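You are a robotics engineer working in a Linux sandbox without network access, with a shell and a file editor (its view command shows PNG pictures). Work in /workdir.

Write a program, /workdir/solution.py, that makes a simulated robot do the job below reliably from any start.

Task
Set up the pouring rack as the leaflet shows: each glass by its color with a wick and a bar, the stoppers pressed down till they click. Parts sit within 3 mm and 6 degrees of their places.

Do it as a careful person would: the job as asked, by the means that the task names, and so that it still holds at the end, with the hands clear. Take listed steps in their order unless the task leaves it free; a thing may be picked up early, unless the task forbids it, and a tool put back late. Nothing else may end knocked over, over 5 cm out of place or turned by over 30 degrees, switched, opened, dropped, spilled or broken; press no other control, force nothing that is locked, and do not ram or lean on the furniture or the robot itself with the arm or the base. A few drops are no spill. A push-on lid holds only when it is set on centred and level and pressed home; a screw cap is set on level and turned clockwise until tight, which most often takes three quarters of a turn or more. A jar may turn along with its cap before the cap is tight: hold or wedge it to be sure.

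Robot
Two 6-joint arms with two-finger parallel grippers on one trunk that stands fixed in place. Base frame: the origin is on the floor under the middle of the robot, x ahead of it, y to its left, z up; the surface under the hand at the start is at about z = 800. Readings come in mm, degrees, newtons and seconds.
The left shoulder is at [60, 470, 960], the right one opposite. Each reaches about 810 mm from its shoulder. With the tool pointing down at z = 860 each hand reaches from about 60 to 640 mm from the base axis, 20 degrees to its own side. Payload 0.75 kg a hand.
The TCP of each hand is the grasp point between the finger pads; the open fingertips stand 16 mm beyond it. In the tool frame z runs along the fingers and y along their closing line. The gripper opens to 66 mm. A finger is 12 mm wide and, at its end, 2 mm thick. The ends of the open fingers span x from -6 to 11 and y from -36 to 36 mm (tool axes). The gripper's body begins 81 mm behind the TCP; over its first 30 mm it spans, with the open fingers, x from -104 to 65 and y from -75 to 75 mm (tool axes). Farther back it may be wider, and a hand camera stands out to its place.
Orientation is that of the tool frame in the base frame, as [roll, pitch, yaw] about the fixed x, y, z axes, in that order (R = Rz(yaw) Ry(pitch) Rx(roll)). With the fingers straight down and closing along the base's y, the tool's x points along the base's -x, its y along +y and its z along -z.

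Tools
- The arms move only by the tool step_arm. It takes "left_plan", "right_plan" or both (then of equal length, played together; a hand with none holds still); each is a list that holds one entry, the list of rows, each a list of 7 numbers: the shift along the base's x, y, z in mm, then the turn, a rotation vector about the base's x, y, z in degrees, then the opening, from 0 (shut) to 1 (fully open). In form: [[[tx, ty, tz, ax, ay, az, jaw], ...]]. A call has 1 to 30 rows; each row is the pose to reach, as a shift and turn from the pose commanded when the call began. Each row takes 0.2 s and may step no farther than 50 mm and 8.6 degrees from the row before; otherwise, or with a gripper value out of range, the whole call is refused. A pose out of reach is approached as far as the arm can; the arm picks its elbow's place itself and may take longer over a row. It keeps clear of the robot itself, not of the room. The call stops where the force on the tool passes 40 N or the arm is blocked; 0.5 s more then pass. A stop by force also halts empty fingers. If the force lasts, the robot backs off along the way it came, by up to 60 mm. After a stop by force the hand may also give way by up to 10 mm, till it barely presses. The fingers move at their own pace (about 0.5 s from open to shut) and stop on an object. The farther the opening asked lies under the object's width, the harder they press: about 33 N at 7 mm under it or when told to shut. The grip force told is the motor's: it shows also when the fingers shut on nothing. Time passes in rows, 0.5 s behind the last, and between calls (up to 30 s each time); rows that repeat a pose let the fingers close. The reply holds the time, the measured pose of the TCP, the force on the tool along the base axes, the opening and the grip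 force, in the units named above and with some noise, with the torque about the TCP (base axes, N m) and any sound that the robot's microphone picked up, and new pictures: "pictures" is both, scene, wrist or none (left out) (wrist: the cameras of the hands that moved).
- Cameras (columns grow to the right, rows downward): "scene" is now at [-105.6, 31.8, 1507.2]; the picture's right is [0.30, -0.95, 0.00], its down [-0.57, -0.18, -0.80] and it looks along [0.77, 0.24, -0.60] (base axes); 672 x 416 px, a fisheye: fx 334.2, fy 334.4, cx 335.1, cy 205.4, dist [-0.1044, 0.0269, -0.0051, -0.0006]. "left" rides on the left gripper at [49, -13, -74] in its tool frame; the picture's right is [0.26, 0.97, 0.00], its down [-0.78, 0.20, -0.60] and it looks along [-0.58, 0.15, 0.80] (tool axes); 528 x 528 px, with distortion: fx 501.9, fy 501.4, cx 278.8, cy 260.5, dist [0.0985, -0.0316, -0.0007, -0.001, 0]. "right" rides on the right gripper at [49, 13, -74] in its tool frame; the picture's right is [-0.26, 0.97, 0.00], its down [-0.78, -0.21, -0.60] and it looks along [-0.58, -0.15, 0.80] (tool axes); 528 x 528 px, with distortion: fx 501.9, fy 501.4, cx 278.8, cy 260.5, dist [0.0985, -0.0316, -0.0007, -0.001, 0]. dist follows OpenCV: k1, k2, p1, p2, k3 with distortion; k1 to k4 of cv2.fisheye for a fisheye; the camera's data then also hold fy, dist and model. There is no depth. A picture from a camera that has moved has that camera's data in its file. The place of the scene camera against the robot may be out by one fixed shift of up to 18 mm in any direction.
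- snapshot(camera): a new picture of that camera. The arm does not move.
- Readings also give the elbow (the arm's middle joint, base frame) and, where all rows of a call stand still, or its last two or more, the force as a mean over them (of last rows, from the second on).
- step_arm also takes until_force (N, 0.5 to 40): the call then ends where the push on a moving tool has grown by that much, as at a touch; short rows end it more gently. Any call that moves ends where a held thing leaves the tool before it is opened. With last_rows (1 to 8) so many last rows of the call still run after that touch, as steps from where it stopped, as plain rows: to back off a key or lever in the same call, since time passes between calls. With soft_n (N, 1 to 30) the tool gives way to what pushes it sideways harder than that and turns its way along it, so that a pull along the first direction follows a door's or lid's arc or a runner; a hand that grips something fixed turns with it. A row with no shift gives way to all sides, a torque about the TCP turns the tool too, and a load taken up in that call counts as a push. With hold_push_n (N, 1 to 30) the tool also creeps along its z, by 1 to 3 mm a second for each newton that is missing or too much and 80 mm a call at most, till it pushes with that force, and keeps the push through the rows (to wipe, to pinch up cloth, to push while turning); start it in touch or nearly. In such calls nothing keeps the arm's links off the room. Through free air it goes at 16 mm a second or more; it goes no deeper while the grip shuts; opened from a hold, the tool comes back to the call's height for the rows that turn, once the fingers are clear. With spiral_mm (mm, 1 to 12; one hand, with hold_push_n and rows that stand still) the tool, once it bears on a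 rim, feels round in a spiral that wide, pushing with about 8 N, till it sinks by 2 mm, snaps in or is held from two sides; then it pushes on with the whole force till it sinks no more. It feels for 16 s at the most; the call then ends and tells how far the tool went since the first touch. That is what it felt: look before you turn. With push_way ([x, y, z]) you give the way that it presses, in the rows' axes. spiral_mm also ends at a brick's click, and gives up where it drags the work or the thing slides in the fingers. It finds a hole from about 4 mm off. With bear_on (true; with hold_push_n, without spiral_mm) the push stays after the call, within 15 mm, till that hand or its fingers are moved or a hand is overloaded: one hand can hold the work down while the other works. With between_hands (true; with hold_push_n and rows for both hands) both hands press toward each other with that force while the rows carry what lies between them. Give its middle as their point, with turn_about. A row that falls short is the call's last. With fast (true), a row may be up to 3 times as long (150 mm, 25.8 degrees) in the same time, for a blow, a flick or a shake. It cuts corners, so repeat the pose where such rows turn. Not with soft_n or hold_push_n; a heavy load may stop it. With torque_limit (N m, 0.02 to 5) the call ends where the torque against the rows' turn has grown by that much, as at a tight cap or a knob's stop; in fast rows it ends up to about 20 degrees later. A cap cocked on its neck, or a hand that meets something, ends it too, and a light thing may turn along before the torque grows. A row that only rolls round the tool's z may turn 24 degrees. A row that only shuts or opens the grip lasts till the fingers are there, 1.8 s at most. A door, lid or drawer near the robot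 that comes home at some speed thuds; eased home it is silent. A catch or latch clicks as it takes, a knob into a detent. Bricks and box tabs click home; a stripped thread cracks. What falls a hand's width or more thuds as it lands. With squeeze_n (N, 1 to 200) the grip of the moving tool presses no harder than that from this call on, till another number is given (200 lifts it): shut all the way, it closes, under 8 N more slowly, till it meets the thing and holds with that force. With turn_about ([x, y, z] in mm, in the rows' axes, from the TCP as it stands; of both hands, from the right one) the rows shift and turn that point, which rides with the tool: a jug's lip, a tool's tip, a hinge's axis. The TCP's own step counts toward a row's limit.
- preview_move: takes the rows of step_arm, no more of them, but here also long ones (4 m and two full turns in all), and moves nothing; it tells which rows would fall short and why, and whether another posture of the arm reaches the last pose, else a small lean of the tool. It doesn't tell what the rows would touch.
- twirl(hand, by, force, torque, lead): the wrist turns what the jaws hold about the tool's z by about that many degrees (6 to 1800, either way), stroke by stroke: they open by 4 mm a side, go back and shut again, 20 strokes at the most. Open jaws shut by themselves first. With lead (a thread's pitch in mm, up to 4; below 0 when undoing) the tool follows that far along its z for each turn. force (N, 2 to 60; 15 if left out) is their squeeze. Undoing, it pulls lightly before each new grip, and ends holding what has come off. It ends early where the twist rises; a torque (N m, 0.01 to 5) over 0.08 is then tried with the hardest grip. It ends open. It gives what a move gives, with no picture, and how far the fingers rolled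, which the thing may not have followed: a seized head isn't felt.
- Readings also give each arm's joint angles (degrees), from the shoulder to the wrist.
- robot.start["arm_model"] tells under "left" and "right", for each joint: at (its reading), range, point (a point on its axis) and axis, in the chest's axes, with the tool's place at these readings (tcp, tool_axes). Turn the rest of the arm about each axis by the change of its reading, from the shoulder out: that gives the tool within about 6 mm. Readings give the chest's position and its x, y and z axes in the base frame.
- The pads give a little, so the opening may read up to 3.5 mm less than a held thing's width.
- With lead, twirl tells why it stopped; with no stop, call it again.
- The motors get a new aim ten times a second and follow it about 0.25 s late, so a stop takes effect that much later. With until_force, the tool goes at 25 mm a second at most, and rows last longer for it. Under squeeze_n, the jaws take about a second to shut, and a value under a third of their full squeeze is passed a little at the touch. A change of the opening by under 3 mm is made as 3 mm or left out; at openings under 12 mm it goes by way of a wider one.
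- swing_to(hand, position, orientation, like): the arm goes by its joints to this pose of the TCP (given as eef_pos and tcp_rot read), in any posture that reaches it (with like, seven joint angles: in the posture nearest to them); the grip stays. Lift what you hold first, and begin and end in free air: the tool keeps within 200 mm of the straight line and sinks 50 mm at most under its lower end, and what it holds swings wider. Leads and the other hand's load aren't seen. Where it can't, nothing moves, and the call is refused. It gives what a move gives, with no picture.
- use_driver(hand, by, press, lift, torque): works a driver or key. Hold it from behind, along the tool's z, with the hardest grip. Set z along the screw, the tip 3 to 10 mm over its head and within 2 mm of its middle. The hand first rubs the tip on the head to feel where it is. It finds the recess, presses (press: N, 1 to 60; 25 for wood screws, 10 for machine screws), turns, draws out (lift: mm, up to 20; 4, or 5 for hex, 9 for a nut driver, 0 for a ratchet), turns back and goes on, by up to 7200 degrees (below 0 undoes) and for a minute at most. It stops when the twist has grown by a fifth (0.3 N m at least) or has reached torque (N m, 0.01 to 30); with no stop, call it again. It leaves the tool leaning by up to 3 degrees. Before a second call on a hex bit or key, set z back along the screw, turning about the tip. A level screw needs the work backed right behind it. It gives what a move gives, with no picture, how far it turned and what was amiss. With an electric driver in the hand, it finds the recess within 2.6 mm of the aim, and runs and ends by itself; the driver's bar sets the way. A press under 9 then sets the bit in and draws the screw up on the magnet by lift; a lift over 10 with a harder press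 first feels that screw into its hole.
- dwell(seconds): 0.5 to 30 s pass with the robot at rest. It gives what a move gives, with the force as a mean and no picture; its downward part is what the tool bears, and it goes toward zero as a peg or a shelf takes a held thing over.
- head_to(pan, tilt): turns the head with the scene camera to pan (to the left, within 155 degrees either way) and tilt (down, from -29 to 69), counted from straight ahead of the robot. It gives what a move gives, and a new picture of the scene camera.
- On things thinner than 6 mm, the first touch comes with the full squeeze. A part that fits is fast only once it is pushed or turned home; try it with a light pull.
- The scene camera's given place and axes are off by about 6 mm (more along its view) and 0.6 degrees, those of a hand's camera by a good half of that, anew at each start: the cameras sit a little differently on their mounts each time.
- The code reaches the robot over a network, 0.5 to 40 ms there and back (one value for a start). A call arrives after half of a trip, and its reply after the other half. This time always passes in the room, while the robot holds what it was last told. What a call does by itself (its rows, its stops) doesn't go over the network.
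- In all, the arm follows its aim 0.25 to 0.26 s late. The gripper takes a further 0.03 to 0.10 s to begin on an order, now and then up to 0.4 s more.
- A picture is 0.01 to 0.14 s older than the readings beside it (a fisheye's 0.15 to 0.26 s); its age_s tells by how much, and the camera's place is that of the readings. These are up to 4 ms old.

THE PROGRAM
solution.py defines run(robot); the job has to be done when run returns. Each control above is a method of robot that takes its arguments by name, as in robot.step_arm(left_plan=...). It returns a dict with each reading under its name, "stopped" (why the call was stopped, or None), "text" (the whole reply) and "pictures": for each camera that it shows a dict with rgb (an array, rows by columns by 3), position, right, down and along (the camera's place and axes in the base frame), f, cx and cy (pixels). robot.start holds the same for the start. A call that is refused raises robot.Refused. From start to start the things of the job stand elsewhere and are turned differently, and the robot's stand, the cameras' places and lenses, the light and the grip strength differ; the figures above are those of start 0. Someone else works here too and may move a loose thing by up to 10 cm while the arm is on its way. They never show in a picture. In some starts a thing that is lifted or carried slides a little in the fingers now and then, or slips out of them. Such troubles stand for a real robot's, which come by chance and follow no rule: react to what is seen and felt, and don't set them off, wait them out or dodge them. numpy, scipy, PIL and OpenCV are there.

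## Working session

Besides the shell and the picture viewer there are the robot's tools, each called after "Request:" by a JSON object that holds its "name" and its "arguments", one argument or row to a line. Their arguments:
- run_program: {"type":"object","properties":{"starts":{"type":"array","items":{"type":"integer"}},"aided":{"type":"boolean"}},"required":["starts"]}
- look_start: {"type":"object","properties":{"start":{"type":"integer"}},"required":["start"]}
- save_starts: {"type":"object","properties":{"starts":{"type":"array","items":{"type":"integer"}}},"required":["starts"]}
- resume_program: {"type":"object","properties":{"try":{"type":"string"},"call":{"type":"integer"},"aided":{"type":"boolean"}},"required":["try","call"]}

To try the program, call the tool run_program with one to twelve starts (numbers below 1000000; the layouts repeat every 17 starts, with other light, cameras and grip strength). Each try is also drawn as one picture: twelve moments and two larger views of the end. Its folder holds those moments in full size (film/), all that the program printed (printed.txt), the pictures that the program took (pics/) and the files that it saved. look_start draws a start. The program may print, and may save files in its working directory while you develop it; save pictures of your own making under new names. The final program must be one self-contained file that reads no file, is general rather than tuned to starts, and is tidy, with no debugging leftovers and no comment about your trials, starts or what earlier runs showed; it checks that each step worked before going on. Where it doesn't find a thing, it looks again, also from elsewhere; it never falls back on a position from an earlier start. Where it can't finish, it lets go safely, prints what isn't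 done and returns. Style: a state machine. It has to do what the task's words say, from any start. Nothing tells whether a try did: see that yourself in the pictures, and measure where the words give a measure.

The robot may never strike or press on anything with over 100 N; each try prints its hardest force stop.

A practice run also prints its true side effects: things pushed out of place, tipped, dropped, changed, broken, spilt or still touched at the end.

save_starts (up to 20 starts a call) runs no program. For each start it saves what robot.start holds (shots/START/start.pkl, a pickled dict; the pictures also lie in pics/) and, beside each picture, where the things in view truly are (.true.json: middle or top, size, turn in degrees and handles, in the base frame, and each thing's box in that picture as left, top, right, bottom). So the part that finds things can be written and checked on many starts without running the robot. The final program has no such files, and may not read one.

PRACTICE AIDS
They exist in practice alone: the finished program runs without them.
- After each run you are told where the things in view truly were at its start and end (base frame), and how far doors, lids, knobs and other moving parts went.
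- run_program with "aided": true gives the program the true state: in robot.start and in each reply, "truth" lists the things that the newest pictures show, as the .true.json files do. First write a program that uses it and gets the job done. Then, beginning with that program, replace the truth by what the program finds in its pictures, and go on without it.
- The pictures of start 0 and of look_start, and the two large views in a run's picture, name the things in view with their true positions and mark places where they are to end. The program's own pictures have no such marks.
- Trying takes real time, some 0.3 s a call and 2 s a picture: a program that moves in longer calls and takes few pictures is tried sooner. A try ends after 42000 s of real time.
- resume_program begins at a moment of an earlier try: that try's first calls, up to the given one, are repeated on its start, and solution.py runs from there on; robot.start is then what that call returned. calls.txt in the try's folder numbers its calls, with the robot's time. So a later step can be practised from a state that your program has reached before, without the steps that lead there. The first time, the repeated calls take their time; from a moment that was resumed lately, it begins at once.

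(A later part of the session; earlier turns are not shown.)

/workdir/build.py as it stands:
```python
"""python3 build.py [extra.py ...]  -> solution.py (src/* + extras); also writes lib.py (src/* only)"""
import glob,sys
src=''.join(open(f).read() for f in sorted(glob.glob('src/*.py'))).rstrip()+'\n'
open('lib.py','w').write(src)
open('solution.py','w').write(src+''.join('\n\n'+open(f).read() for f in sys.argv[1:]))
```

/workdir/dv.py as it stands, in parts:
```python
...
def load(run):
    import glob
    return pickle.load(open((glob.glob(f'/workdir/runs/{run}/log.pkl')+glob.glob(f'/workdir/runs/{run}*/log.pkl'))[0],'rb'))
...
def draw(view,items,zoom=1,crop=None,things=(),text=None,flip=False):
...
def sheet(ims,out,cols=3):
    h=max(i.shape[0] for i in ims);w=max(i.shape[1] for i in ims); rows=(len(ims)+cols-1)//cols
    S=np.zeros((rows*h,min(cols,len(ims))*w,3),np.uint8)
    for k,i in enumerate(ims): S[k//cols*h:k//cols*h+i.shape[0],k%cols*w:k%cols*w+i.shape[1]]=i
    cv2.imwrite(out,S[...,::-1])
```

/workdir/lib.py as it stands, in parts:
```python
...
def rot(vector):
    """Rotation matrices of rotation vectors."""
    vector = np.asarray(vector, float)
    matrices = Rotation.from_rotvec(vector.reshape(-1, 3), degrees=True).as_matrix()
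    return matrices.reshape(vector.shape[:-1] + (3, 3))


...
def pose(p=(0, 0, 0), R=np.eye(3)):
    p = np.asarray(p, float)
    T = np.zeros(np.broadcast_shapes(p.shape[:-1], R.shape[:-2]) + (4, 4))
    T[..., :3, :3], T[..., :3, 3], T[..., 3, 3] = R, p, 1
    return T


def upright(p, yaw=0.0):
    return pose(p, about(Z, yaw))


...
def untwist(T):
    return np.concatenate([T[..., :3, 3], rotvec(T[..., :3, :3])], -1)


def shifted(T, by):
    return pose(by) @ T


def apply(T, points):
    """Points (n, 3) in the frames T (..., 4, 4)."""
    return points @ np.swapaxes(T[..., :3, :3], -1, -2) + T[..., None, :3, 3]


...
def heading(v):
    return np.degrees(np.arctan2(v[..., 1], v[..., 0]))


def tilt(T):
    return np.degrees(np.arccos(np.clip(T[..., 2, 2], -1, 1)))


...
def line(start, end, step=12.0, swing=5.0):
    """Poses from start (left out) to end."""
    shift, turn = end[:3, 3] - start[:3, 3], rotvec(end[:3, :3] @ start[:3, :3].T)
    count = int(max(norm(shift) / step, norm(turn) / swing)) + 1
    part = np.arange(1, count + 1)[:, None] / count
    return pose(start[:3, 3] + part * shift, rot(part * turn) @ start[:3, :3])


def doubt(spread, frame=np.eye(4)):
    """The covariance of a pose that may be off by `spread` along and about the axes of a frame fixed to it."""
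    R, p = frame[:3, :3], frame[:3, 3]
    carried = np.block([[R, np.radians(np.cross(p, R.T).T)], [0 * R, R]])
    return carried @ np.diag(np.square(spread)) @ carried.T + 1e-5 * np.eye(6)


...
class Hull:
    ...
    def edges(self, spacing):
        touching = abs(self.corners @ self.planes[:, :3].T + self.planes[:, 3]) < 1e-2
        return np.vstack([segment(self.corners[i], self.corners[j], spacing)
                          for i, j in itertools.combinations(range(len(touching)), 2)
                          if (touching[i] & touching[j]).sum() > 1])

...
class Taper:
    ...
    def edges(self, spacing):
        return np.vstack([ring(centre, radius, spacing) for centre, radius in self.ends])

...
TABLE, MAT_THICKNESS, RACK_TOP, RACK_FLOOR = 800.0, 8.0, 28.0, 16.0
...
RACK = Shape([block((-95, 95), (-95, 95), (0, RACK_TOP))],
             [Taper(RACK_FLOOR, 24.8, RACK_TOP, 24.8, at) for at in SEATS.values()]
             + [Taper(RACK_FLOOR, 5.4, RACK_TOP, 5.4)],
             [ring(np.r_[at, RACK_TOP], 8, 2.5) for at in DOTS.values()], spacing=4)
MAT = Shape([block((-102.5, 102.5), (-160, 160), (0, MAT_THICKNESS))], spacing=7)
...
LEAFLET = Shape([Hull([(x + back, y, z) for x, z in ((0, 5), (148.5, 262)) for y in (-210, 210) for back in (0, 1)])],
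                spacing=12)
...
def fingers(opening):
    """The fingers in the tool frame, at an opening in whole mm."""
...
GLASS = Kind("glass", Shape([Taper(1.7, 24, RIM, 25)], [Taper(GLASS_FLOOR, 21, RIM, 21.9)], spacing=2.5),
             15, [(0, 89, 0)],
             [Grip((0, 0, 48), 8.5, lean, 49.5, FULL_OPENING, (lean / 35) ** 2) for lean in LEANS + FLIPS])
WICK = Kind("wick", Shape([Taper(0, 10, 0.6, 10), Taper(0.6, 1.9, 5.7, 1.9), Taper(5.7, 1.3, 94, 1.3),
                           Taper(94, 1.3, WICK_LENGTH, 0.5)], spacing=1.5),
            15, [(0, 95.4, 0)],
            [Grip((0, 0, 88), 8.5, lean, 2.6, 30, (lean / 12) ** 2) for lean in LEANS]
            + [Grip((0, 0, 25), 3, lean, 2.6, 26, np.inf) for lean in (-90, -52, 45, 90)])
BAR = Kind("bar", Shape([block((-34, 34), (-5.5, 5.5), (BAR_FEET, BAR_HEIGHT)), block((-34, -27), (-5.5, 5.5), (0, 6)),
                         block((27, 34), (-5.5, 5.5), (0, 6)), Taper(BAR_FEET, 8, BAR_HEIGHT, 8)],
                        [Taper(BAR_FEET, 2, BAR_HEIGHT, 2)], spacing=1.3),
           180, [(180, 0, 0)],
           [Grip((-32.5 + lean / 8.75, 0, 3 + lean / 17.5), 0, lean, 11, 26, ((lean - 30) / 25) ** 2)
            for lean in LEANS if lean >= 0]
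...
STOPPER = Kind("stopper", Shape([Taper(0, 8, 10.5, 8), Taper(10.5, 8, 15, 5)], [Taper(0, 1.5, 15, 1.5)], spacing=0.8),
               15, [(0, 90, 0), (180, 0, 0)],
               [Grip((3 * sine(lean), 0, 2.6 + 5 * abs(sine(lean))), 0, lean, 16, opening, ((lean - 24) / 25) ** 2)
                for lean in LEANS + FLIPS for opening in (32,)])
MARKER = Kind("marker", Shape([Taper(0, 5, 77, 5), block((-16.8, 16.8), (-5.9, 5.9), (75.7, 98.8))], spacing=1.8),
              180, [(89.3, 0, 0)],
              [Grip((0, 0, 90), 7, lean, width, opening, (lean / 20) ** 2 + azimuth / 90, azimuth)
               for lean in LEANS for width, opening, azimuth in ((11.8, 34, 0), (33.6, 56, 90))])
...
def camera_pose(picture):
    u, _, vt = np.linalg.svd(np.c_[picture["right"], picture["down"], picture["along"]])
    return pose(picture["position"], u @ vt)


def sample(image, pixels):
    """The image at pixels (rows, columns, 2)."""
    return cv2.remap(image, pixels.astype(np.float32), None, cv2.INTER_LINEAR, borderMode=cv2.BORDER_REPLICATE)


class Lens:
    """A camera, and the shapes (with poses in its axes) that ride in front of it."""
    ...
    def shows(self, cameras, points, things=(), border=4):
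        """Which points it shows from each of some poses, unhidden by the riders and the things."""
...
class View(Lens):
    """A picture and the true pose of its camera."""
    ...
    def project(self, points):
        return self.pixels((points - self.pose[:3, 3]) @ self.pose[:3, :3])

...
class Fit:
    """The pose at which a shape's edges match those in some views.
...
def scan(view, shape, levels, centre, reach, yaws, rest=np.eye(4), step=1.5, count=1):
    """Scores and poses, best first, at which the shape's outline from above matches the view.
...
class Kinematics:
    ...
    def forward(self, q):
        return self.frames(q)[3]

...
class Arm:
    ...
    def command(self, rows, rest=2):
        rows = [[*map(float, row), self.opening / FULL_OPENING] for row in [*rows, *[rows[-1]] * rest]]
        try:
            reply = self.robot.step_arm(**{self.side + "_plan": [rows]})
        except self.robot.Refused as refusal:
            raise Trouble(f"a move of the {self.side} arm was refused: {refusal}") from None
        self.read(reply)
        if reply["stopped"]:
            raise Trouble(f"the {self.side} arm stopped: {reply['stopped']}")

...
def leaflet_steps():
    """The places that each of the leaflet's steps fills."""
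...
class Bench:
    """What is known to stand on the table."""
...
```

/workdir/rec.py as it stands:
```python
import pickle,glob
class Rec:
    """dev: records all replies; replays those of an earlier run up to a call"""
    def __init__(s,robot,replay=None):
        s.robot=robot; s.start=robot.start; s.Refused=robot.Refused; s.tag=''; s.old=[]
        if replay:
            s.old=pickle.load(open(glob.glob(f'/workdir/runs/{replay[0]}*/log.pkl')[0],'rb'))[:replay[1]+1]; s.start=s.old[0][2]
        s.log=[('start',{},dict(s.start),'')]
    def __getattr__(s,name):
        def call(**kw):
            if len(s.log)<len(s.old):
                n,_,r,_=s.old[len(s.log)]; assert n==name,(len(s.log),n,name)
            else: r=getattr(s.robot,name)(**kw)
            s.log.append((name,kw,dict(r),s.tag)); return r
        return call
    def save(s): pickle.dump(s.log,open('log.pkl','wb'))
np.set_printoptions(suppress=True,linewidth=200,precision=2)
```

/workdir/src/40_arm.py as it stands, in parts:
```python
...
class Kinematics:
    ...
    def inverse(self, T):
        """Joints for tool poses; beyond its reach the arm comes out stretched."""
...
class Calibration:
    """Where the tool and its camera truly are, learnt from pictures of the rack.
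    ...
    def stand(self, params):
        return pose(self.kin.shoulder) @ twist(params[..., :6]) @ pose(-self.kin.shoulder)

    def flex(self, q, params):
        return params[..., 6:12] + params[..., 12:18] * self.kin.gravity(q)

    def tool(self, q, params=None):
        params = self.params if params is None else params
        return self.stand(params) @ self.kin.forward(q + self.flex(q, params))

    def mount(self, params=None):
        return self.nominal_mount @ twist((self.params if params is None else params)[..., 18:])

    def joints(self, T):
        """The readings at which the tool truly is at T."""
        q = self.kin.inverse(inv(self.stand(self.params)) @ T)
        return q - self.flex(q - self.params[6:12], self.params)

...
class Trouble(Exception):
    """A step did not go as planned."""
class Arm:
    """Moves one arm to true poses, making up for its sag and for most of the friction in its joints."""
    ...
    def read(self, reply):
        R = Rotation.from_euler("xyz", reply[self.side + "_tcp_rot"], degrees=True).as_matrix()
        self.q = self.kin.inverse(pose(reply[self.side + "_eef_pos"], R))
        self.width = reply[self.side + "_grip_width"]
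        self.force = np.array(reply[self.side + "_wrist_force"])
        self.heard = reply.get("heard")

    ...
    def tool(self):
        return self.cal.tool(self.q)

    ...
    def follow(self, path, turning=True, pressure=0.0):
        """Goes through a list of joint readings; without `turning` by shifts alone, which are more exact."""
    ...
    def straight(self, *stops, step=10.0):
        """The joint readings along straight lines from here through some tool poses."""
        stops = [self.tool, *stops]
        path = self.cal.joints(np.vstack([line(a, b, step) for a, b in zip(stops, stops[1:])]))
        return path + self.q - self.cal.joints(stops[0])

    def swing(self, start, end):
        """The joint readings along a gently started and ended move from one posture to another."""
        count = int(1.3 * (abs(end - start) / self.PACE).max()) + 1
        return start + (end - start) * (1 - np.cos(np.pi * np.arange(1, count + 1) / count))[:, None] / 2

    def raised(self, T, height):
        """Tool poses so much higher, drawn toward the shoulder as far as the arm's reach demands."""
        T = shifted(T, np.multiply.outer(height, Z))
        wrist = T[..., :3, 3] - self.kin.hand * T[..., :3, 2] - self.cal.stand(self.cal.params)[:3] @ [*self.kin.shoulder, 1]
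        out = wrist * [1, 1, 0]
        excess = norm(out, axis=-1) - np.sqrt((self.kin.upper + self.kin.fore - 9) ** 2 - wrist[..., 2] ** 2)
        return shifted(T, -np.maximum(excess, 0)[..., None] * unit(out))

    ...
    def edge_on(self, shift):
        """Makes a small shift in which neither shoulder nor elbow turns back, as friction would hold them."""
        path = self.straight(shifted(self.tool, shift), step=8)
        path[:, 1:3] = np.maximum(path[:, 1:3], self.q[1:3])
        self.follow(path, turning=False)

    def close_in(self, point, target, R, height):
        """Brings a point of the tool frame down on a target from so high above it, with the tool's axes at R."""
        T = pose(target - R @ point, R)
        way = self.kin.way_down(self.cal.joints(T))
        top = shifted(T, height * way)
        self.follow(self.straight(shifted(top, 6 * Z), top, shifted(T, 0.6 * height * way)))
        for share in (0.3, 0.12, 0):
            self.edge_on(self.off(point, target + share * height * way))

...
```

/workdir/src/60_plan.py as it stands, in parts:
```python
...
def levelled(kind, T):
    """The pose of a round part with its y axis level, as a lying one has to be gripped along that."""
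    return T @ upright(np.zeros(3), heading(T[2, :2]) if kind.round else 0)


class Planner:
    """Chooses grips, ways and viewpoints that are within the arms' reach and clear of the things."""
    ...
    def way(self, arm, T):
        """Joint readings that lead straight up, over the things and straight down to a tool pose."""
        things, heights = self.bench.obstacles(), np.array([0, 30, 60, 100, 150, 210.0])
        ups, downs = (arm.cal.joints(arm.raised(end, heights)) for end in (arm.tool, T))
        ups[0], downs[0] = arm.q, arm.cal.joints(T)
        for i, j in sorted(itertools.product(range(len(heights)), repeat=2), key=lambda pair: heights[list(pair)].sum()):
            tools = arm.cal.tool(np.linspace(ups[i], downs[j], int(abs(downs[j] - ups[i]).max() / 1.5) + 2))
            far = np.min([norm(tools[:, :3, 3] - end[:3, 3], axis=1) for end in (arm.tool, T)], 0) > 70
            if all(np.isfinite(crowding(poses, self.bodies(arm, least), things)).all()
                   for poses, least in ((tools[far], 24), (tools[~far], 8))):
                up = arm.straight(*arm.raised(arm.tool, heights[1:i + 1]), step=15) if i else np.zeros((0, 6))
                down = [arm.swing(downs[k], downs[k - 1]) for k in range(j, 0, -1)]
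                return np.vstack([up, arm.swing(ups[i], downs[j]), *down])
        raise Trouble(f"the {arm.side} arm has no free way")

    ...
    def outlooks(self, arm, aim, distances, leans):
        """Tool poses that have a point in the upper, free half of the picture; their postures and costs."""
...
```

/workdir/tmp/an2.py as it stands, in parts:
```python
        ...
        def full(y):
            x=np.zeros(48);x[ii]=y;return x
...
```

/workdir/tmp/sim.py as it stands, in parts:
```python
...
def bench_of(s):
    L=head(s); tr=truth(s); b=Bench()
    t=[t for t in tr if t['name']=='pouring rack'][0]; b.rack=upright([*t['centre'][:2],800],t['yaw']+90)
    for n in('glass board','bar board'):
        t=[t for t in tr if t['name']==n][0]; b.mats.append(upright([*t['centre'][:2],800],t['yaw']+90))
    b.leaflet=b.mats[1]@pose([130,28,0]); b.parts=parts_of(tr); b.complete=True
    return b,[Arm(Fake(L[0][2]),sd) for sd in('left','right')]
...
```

```bash
cd /workdir && python3 - <<'E'
p='src/40_arm.py'; s=open(p).read()
s=s.replace('''        q = self.kin.inverse(inv(self.stand(self.params)) @ T)
        return q - self.flex(q - self.params[6:12], self.params)''','''        q = true = self.kin.inverse(inv(self.stand(self.params)) @ T)
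        for _ in range(2):
            q = true - self.flex(q, self.params)
        return q''')
s=s.replace('''        """The joint readings along straight lines from here through some tool poses."""
        stops = [self.tool, *stops]
        path = self.cal.joints(np.vstack([line(a, b, step) for a, b in zip(stops, stops[1:])]))
        return path + self.q - self.cal.joints(stops[0])''','''        """The joint readings along straight lines from one of some tool poses to the next."""
        return [q for a, b in zip(stops, stops[1:]) for q in self.cal.joints(line(a, b, step))]''')
s=s.replace('''        path = self.straight(shifted(self.tool, shift), step=8)
''','''        path = np.array(self.straight(self.tool, shifted(self.tool, shift), step=8))
''')
s=s.replace('self.straight(shifted(top, 6 * Z), top,','self.straight(self.tool, shifted(top, 6 * Z), top,')
open(p,'w').write(s)
p='src/60_plan.py'; s=open(p).read()
s=s.replace('''    """The pose of a round part with its y axis level, as a lying one has to be gripped along that."""
    return T @ upright(np.zeros(3), heading(T[2, :2]) if kind.round else 0)''','''    """The pose of a round part with its y axis level, as a lying one has to be gripped along that."""
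    return T @ upright(np.zeros(3), heading(T[2, :2]) if kind.round and 10 < tilt(T) < 170 else 0)''')
s=s.replace('''        ups, downs = (arm.cal.joints(arm.raised(end, heights)) for end in (arm.tool, T))
        ups[0], downs[0] = arm.q, arm.cal.joints(T)
''','''        ups, downs = (np.array([end, *arm.raised(end, heights[1:])]) for end in (arm.tool, T))
''').replace('''            tools = arm.cal.tool(np.linspace(ups[i], downs[j], int(abs(downs[j] - ups[i]).max() / 1.5) + 2))
''','''            start, end = arm.cal.joints(ups[i]), arm.cal.joints(downs[j])
            tools = arm.cal.tool(np.linspace(start, end, int(abs(end - start).max() / 1.5) + 2))
''').replace('''                up = arm.straight(*arm.raised(arm.tool, heights[1:i + 1]), step=15) if i else np.zeros((0, 6))
                down = [arm.swing(downs[k], downs[k - 1]) for k in range(j, 0, -1)]
                return np.vstack([up, arm.swing(ups[i], downs[j]), *down])
''','''                return [*arm.straight(*ups[:i + 1], step=16), *arm.swing(start, end),
                        *arm.straight(*downs[j::-1], step=16)]
''').replace("end[:3, 3], axis=1) for end in (arm.tool, T)], 0)","stop[:3, 3], axis=1) for stop in (arm.tool, T)], 0)")
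s+='''
    def rack_views(self, arm, count):
        """Postures, as unlike as may be, from which the arm sees the rack; in a handy order."""
        aim = self.bench.rack[:3, 3] + RACK_TOP * Z
        _, q, costs = self.outlooks(arm, aim, (210, 250, 300), (-20, -5, 10, 25, 40))
        q, chosen = q[costs < max(2, np.median(costs))], [arm.q]
        for _ in range(count):
            chosen.append(q[norm((q[:, None] - chosen) / [1, 1, 1, 1.3, 1, 3], axis=-1).min(1).argmax()])
        return arm.cal.tool(in_order(arm, chosen[1:]))

    def tour(self, arm, spots):
        """Tool poses from which all that stands on these spots is seen twice."""
        aims = spots[np.linspace(0, len(spots) - 1, 14).astype(int)]
        tools, q, costs = map(np.concatenate, zip(*(self.outlooks(arm, aim, (300, 350), (0, 18, 35)) for aim in aims)))
        cameras, points = tools @ arm.cal.mount(), np.vstack([spots, spots + 70 * Z])
        shown = Lens(arm.picture, arm.riders).shows(cameras, points, border=25)
        shown &= norm(points - cameras[:, None, :3, 3], axis=-1) < 400
        wanted, chosen = np.full(len(points), 2), []
        while len(q) and len(chosen) < 12:
            gains = shown @ np.maximum(wanted, 0) / (1 + 0.15 * costs)
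            best = gains.argmax()
            if gains[best] < 0.04 * len(points):
                break
            chosen.append(q[best])
            wanted -= shown[best]
            shown[norm(cameras[:, :3, 3] - cameras[best, :3, 3], axis=1) < 60] = False
        return [arm.cal.tool(posture) for posture in in_order(arm, chosen)]


def in_order(arm, postures):
    """The postures, each followed by the nearest of those left."""
    ordered, left = [arm.q], list(postures)
    while left:
        ordered.append(left.pop(np.argmin([(abs(q - ordered[-1]) / arm.PACE).max() for q in left])))
    return np.array(ordered[1:])
'''
open(p,'w').write(s)
E
cat > src/55_find.py <<'E'


# ------------------------------------------------------------------------------- finding things

def find_rack(view, centre, reach, yaws, levels=(TABLE,), spread=(4, 4, 8, 0.1, 0.1, 3)):
    guess = scan(view, RACK, levels, centre, reach, yaws, step=3)[0][1]
    return Fit(RACK, guess, doubt(spread), [view])


def find_mat(view, centre):
    """The mat near a point: roughly by its green, then by its edges."""
    ground = np.moveaxis(np.mgrid[-280:281:5, -340:341:5, 0:1], 0, -1)[:, :, 0] + [*centre, TABLE]
    red, green, _ = np.moveaxis(sample(view.shade, view.project(ground)), -1, 0)
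    share = cv2.blur(np.clip(green - red, -0.1, 0.1), (64, 41))[20:-20, 32:-32]
    centre = ground[20:-20, 32:-32][np.unravel_index(share.argmax(), share.shape)]
    return Fit(MAT, scan(view, MAT, [TABLE], centre, 21, range(-20, 21, 2), step=3)[0][1],
               doubt([4, 4, 0.1, 0.1, 0.1, 2]), [view])
E
cat > src/70_job.py <<'E'


# ------------------------------------------------------------------------------------- the job

class Job:
    """The state machine. Each state is a method that returns the next one; Trouble leads to `recover`."""

    def __init__(self, robot):
        self.robot = robot
        self.arms = [Arm(robot, side) for side in ("left", "right")]
        self.bench, self.steps = Bench(), leaflet_steps()
        self.planner = Planner(self.bench, self.arms)
        self.arm = None

    def run(self):
        state = self.overview
        while state:
            state = state()

    # ---- moving and looking

    def travel(self, T):
        self.arm.follow(self.planner.way(self.arm, T))

    def use(self, arm):
        """Parks the arm that was at work, unless it goes on."""
        if self.arm and self.arm is not arm:
            self.travel(self.arm.parking)
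        self.arm = arm

    def look_from(self, T):
        self.travel(T)
        return self.arm.look()

    # ---- states

    def overview(self):
        """Finds the rack, the mats and the leaflet with the head's camera."""
        for arm in (*self.arms, None):
            self.use(arm)
        for pan, tilt_ in ((0, 48), (-12, 54), (12, 42)):
            picture = self.robot.head_to(pan=pan, tilt=tilt_)["pictures"]["scene"]
            view = View(picture, camera_pose(picture))
            rack = find_rack(view, (400, -40), 240, range(0, 360, 4))
            view.pose[2, 3] += TABLE - rack.pose[2, 3]
            mats = [find_mat(view, rack.pose[:2, 3] + [0, side * 300]) for side in (1, -1)]
            leaflet = Fit(LEAFLET, shifted(mats[1].pose, [130, 25, 0]), doubt([15, 25, 0.1, 0.1, 1, 4]), [view])
            if min(fit.matched for fit in (rack, *mats, leaflet)) > 0.5:
                self.bench.rack, self.bench.leaflet, *self.bench.mats = (
                    upright([*fit.pose[:2, 3], TABLE], heading(fit.pose[:3, 0])) for fit in (rack, leaflet, *mats))
                return self.calibrate
        raise Trouble("the rack and the mats are not found")

    def calibrate(self):
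        """Each arm learns from pictures of the rack where its tool truly is."""
        rack = self.bench.rack
        for arm in reversed(self.arms):
            self.use(arm)
            for T in self.planner.rack_views(arm, 12):
                view = self.look_from(T)
                doubtful = 1 + 4 * (len(arm.cal.sightings) < 3)
                fit = find_rack(view, rack[:2, 3], 15 * doubtful, heading(rack[:3, 0]) + np.arange(-6, 7, 3),
                                TABLE + np.arange(-doubtful, doubtful + 1) * 7, (4, 4, 6, 2, 2, 2))
                if fit.matched > 0.55:
                    arm.cal.add(arm.q, rack, inv(view.pose) @ fit.pose, fit.covariance)
            if len(arm.cal.sightings) < 7:
                raise Trouble(f"the {arm.side} hand's camera does not show the rack")
        return self.survey

    def survey(self):
        for arm, mat in zip(self.arms, self.bench.mats):
            self.use(arm)
            spots = apply(mat, np.mgrid[-160:161:40, -220:221:40, 4:5].reshape(3, -1).T)
            views = [self.look_from(T) for T in self.planner.tour(arm, spots)]


def run(robot):
    Job(robot).run()
E
cat > dev.py <<'E'
REPLAY=None
import time
_look=Arm.look
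def look(self):
    v=_look(self); R=self.robot
    R.log[-1][2].update(cam=v.pose,tool=self.tool,width=self.width,hold=self.hold,held=self.part and self.part.kind.name); return v
Arm.look=look
_add=Calibration.add
def add(self,q,known,seen,cov):
    self.errs=getattr(self,'errs',[])+[norm(untwist(inv(known)@self.tool(q)@self.mount()@seen)[:3])]
    _add(self,q,known,seen,cov)
Calibration.add=add
def traced(name):
    f=getattr(Job,name)
    def g(self):
        self.robot.tag=name; t=time.process_time(); n=len(self.robot.log)
        try: return f(self)
        finally:
            self.robot.log[-1][2]['bench']=dict(rack=self.bench.rack,mats=self.bench.mats,leaflet=self.bench.leaflet,parts=[(p.kind.name,p.pose,p.seat) for p in self.bench.parts])
            if name in('calibrate',): print(name,n,*[np.round(a.cal.errs,1) for a in self.arms])
            if name in('survey',): print(name,n,len(self.robot.log),'cpu %.0f'%(time.process_time()-t))
    setattr(Job,name,g)
for name in ('overview','calibrate','survey','choose','pick','carry','insert','click','release','verify','recover','search','inspect','finish'):
    if hasattr(Job,name): traced(name)
def run(robot):
    R=Rec(robot,REPLAY)
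    try: Job(R).run()
    finally: R.save()
E
python3 build.py rec.py dev.py; python3 - <<'E'
s=open('/workdir/tmp/sim.py').read()
s=s.replace('''    for n in('glass board','bar board'):
        t=[t for t in tr if t['name']==n][0]; b.mats.append(upright([*t['centre'][:2],800],t['yaw']+90))
''','''    p=L[3][2]['pictures']['scene']; v=View(p,camera_pose(p)); f=find_rack(v,(400,-40),240,range(0,360,4)); v.pose[:3,3]+=b.rack[:3,3]-f.pose[:3,3]
    fs=[find_mat(v,b.rack[:2,3]+[0,sd*300]) for sd in(1,-1)]; b.mats=[upright([*f.pose[:2,3],800],heading(f.pose[:3,0])) for f in fs]; b.info=[(f.pose[:2,3].round().tolist(),round(f.matched,2)) for f in fs]
''')
open('/workdir/tmp/sim.py','w').write(s)
E
export OMP_NUM_THREADS=1 OPENBLAS_NUM_THREADS=1; (python3 tmp/sim.py 0,4,5 & python3 tmp/sim.py 6,7,13; wait)
```

```text
0: n=16  gL24>te(0,1) gL12>pi(0,0) gL12>pu(0,1) gL0>ye(0,0) | wL24>te(0,1) wL12>pi(0,0) wL12>pu(0,0) wL0>ye(0,0) | bR35>pi(1,1) bR24>ye(1,1) bR0>pu(1,1) bR0>te(1,2) | sR12>pu(1,1) sR24>te(1,1) sR35>ye(1,1) | mR-15>[412, 20](0,1) | 9s
6: n=15  gL24>te(0,1) gL42>pu(1,2) gL35>ye(0,1) gL-15>pi(0,1) | wL24>te(0,1) wR24>pu(1,0) wL12>pi(0,0) wL12>[340, 40](0,0) wR12>ye(0,0) | bR0>ye(1,1) bR0>[480, -340](1,1) bR24>te(1,1) bR24>pi(1,1) bR12>pu(1,1) | sR35>pu(1,1) FAIL[[('stopper', [305.0, -241.0, 808.0])]] | mR0>[420, -74](0,0) | 15s
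4: n=13  gL42>pu(1,2) gR-30>pi(1,0) gL24>[440, 40](0,0) gL24>ye(0,1) gR24>te(1,0) | wR12>pi(1,0) wL24>[340, 20](0,0) wL24>ye(0,1) wR12>te(0,0) wL-30>[340, 20](0,0) wR12>pu(0,0) | bR0>pu(1,1) bR0>ye(1,1) bR12>pi(1,1) bR0>te(1,1) | | mR0>[430, -130](0,0) | 11s
5: n=15  gL-30>te(0,1) gL12>pi(0,1) gL-15>pu(0,1) gL0>ye(0,0) | wL42>[370, -100](0,0) wR-15>te(0,1) wL12>pi(0,0) wL12>pu(0,1) wL0>ye(0,0) | bR24>te(1,1) bR24>ye(1,1) bR24>pu(1,1) bR35>pi(1,1) | sR24>te(1,1) sR24>pu(1,1) | mR24>[430, 20](0,0) | 12s
7: n=15  gL52>pu(2,1) gR42>pi(1,0) gL24>ye(0,1) gL24>[440, 10](0,1) gR-15>te(1,0) | wR24>pi(0,0) wL24>[340, 10](0,0) wL35>[380, 0](0,0) wL24>ye(0,1) wR12>te(0,0) wR0>pu(0,0) | bR12>ye(1,1) bR12>pu(1,1) bR24>te(1,1) bR24>pi(1,1) | sR24>te(1,1) FAIL[[('stopper', [357.0, -248.0, 808.0])]] | mR0>[435, -131](0,0) | 19s
13: n=15  gL12>pi(0,0) gL0>ye(0,0) gL12>pu(0,1) gL24>te(0,1) | wL12>pi(0,0) wL24>te(0,1) wL0>ye(0,0) wL12>pu(0,1) | bR12>pu(1,1) bR12>ye(1,1) bR24>te(1,1) bR24>pi(1,1) | sR24>te(1,1) FAIL[[('stopper', [267.0, -399.0, 808.0])]] | mR0>[357, -19](0,0) | 17s
```

Request:
{"name": "run_program", "arguments": {
  "starts": [7],
  "aided": true
}}

```text
start 7: the program ran to its end; ended at 200 s after 101 calls; force stops 0; side effects: none; picture: runs/015_start7/film.png
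truly, at the start (base frame, mm): pouring rack middle [435.0, -131.0, 814.0], turned -91.0 degrees; pink votive glass middle [519.0, 66.0, 841.0], turned 165.0 degrees; votive wick middle [358.0, 313.0, 857.0], turned -84.0 degrees; wick bar middle [475.0, -295.0, 814.0], turned 0.0 degrees; teal votive glass middle [436.0, 325.0, 841.0], turned 56.0 degrees; votive wick middle [366.0, 235.0, 857.0], turned -84.0 degrees; wick bar middle [475.0, -355.0, 814.0], turned 0.0 degrees; yellow votive glass middle [456.0, 147.0, 841.0], turned 170.0 degrees; votive wick middle [375.0, 158.0, 857.0], turned -84.0 degrees; wick bar middle [457.0, -440.0, 814.0], turned 73.0 degrees; purple votive glass middle [460.0, 246.0, 841.0], turned -84.0 degrees; votive wick middle [383.0, 80.0, 857.0], turned -84.0 degrees; wick bar middle [533.0, -515.0, 811.0], turned -77.0 degrees; scent marker middle [414.0, -549.0, 857.0], turned -127.0 degrees; wick stopper middle [357.0, -248.0, 807.0], turned -169.0 degrees; wick stopper middle [399.0, -361.0, 815.0], turned 57.0 degrees
truly, at the end (base frame, mm): pouring rack middle [435.0, -131.0, 814.0], turned -91.0 degrees; pink votive glass middle [519.0, 66.0, 841.0], turned 165.0 degrees; votive wick middle [358.0, 313.0, 857.0], turned -84.0 degrees; wick bar middle [475.0, -295.0, 814.0], turned 0.0 degrees; teal votive glass middle [436.0, 325.0, 841.0], turned 56.0 degrees; votive wick middle [366.0, 235.0, 857.0], turned -84.0 degrees; wick bar middle [475.0, -355.0, 814.0], turned 0.0 degrees; yellow votive glass middle [456.0, 147.0, 841.0], turned 170.0 degrees; votive wick middle [375.0, 158.0, 857.0], turned -84.0 degrees; wick bar middle [457.0, -440.0, 814.0], turned 73.0 degrees; purple votive glass middle [460.0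, 246.0, 841.0], turned -84.0 degrees; votive wick middle [383.0, 80.0, 857.0], turned -84.0 degrees; wick bar middle [533.0, -515.0, 811.0], turned -77.0 degrees; scent marker middle [414.0, -549.0, 857.0], turned -127.0 degrees; wick stopper middle [357.0, -248.0, 807.0], turned -169.0 degrees; wick stopper middle [399.0, -361.0, 815.0], turned 57.0 degrees
calibrate 5 [33.7  1.6  0.9  0.5  0.6  2.8  0.3  0.5  0.2  0.4  0.4  0.4] [21.1  9.4  5.8  0.3  4.8  4.   0.6  0.6  0.7  1.5  0.6  0.1]
survey 62 102 cpu 2
```

```bash
cd /workdir && cat >> dv.py <<'E'
KINDS={k.name:k for k in(GLASS,WICK,BAR,STOPPER,MARKER)}
def view_of(r):
    side,p=list(r['pictures'].items())[0]; back=inv(r['cam'])@r['tool']
    riders=[(fingers(round(r['width'])),back)]+([(KINDS[r['held']].shape,back@r['hold'])] if r.get('held') else [])
    v=View(p,r['cam'],riders); v.side=side; v.r=r; return v
def views_of(L,tag): return [view_of(r) for n,kw,r,t in L if t==tag and 'cam' in r]
E
python3 - <<'E'
from dv import *
L=load('015'); V=views_of(L,'survey'); print(len(V))
ims=[cv2.resize(draw(v,[],text=f'{i} {v.side}'),None,fx=.6,fy=.6,interpolation=cv2.INTER_AREA) for i,v in enumerate(V)]
sheet(ims,'tmp/m.png',5)
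E
```

```text
17
```

View /workdir/tmp/m.png

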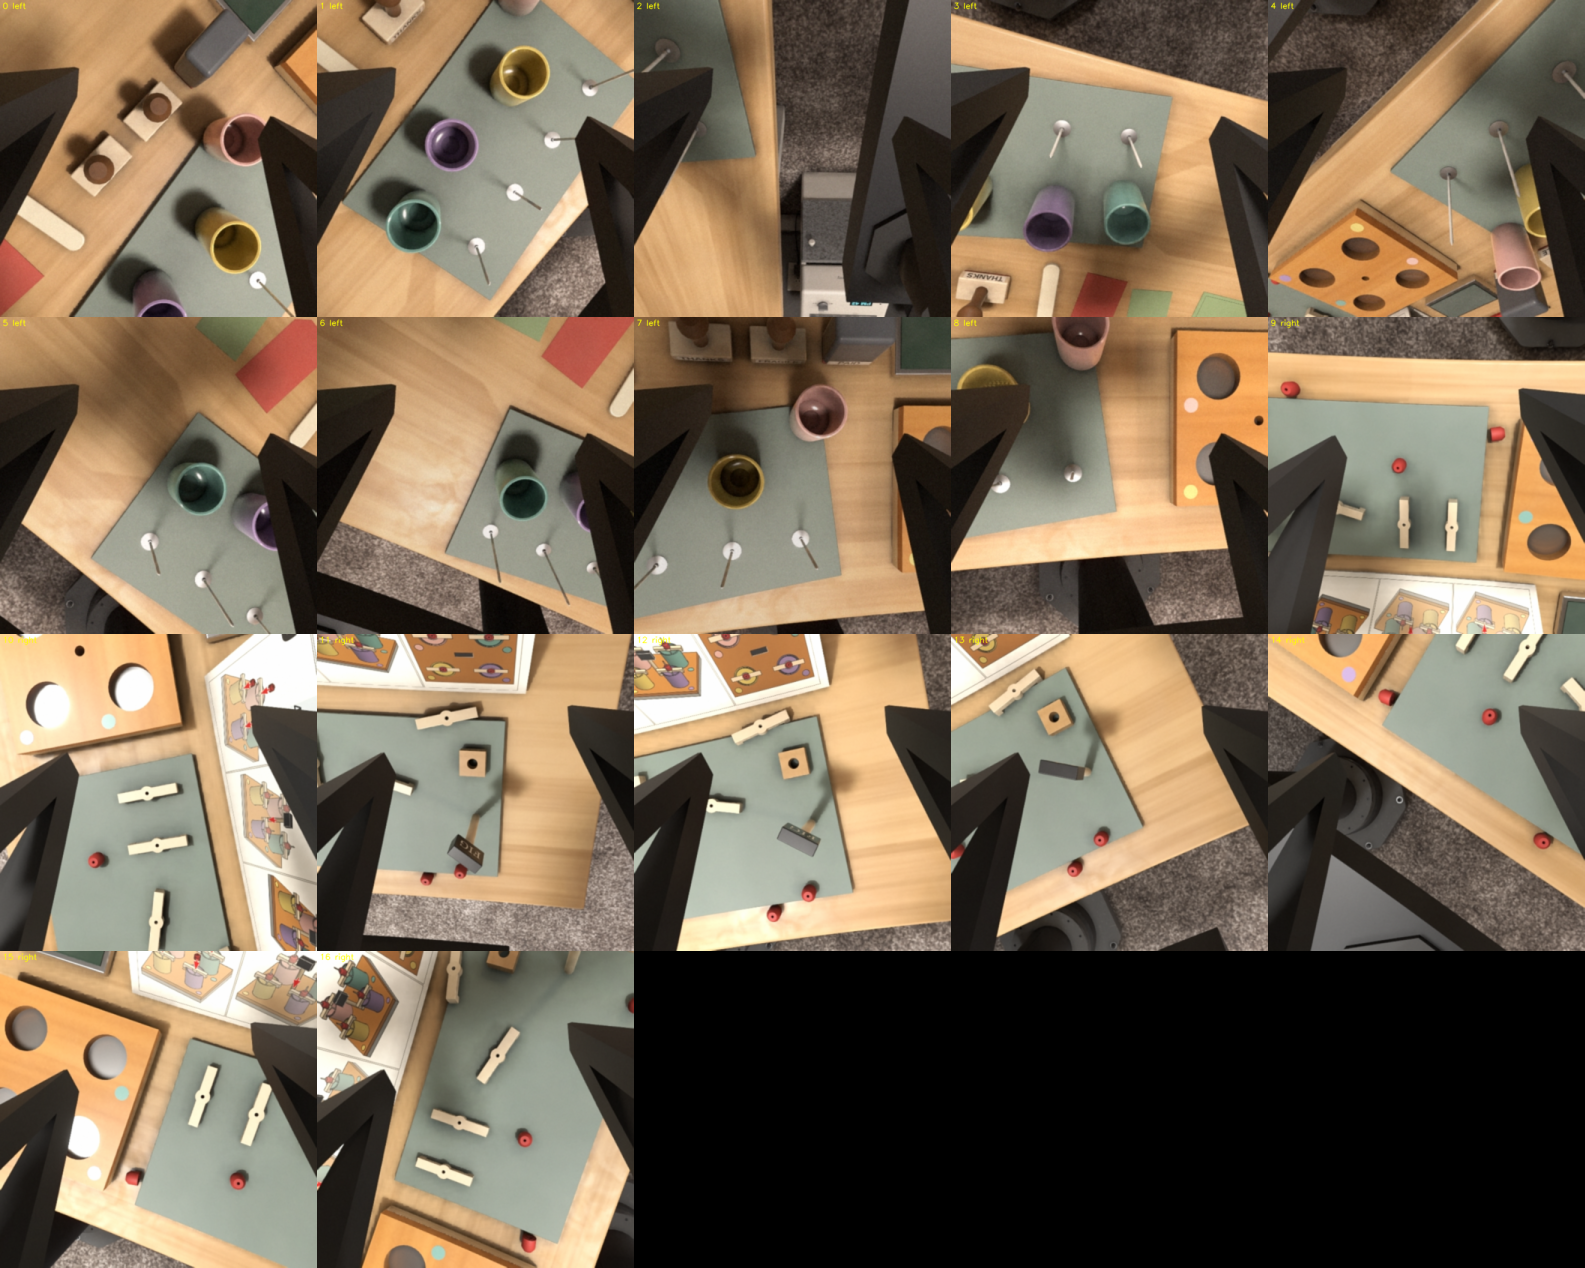

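```bash
cd /workdir && python3 - <<'E'
from dv import *
L=load('015')
class Fake:
    def __init__(s,start): s.start=start
a=Arm(Fake(L[0][2]),'left'); prev=None
for i,(n,kw,r,t) in enumerate(L):
    if n=='step_arm' and 'left_plan' in kw:
        T0=a.kin.forward(a.q); row=np.array(kw['left_plan'][0][-1]); want=pose(T0[:3,3]+row[:3],rot(row[3:6])@T0[:3,:3]); a.read(r)
        e=untwist(inv(want)@a.kin.forward(a.q))
        if i>55: print(i,len(kw['left_plan'][0]),a.q.round(),a.kin.inverse(want).round(),'%.0f %.1f'%(norm(e[:3]),norm(e[3:])),a.kin.forward(a.q)[:3,3].round(),'%.1f'%r['clock'], r['text'][:100].replace('\n',' ') if norm(e[:3])>25 else '')
E
```

```text
56 14 [ -51.   45.   45.  -16.   57. -155.] [ -51.   44.   46.  -18.   56. -153.] 1 1.4 [437. -76. 975.] 118.0 
58 3 [ -51.   45.   44.  -16.   57. -155.] [ -51.   43.   45.  -16.   57. -155.] 15 1.5 [439. -77. 978.] 119.4 
60 4 [ -50.   43.   38.  -15.   65. -157.] [ -50.   42.   40.  -15.   65. -156.] 4 0.2 [ 442.  -62. 1027.] 120.9 
62 11 [ -27.   43.   32.  -17.   78. -152.] [ -27.   43.   33.  -16.   78. -151.] 4 0.8 [ 593.  135. 1045.] 124.0 
64 18 [ -22.    2.   93.  -23.   60. -137.] [ -22.    3.   95.  -23.   59. -137.] 15 1.2 [ 457.  241. 1062.] 128.2 
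66 13 [ -55.   -3.  106.    2.   80. -135.] [ -56.   -2.  106.    3.   79. -135.] 6 0.8 [255. 205. 997.] 131.4 
68 18 [-34.   2.  89.  -8. 106. -40.] [-35.   2.  89.  -7. 105. -40.] 5 1.5 [ 301.  272. 1063.] 135.6 
70 14 [-56.  -2. 105.   2.  79.  -0.] [-57.  -3. 105.   3.  79.  -1.] 4 1.3 [256. 198. 997.] 139.0 
72 20 [-29.  -9. 108.  34.  68. 107.] [-29. -10. 110.  37.  66. 104.] 3 3.0 [ 424.  389. 1059.] 143.6 
73 3 [-29.  -9. 108.  35.  68. 108.] [-29.  -9. 108.  35.  68. 108.] 1 0.3 [ 424.  390. 1059.] 144.7 
75 9 [-10.   6.  84.  10.  76. 150.] [-11.   7.  83.  11.  76. 149.] 2 0.4 [ 499.  424. 1061.] 147.1 
77 15 [-48.  19.  71.  23.  63. 137.] [-48.  20.  70.  23.  64. 137.] 6 0.4 [ 480.  116. 1059.] 150.7 
79 6 [-59.  19.  72.  28.  68. 126.] [-59.  17.  73.  28.  68. 126.] 9 0.9 [ 406.   65. 1060.] 152.5 
81 20 [-35.  -9.  94.  15.  86.  50.] [-33. -10.  96.  12.  83.  52.] 10 2.5 [ 369.  319. 1103.] 157.1 
82 19 [-12. -33. 113.   2. 103. -16.] [-12. -33. 114.   1. 102. -16.] 7 1.0 [ 230.  442. 1099.] 161.4 
```

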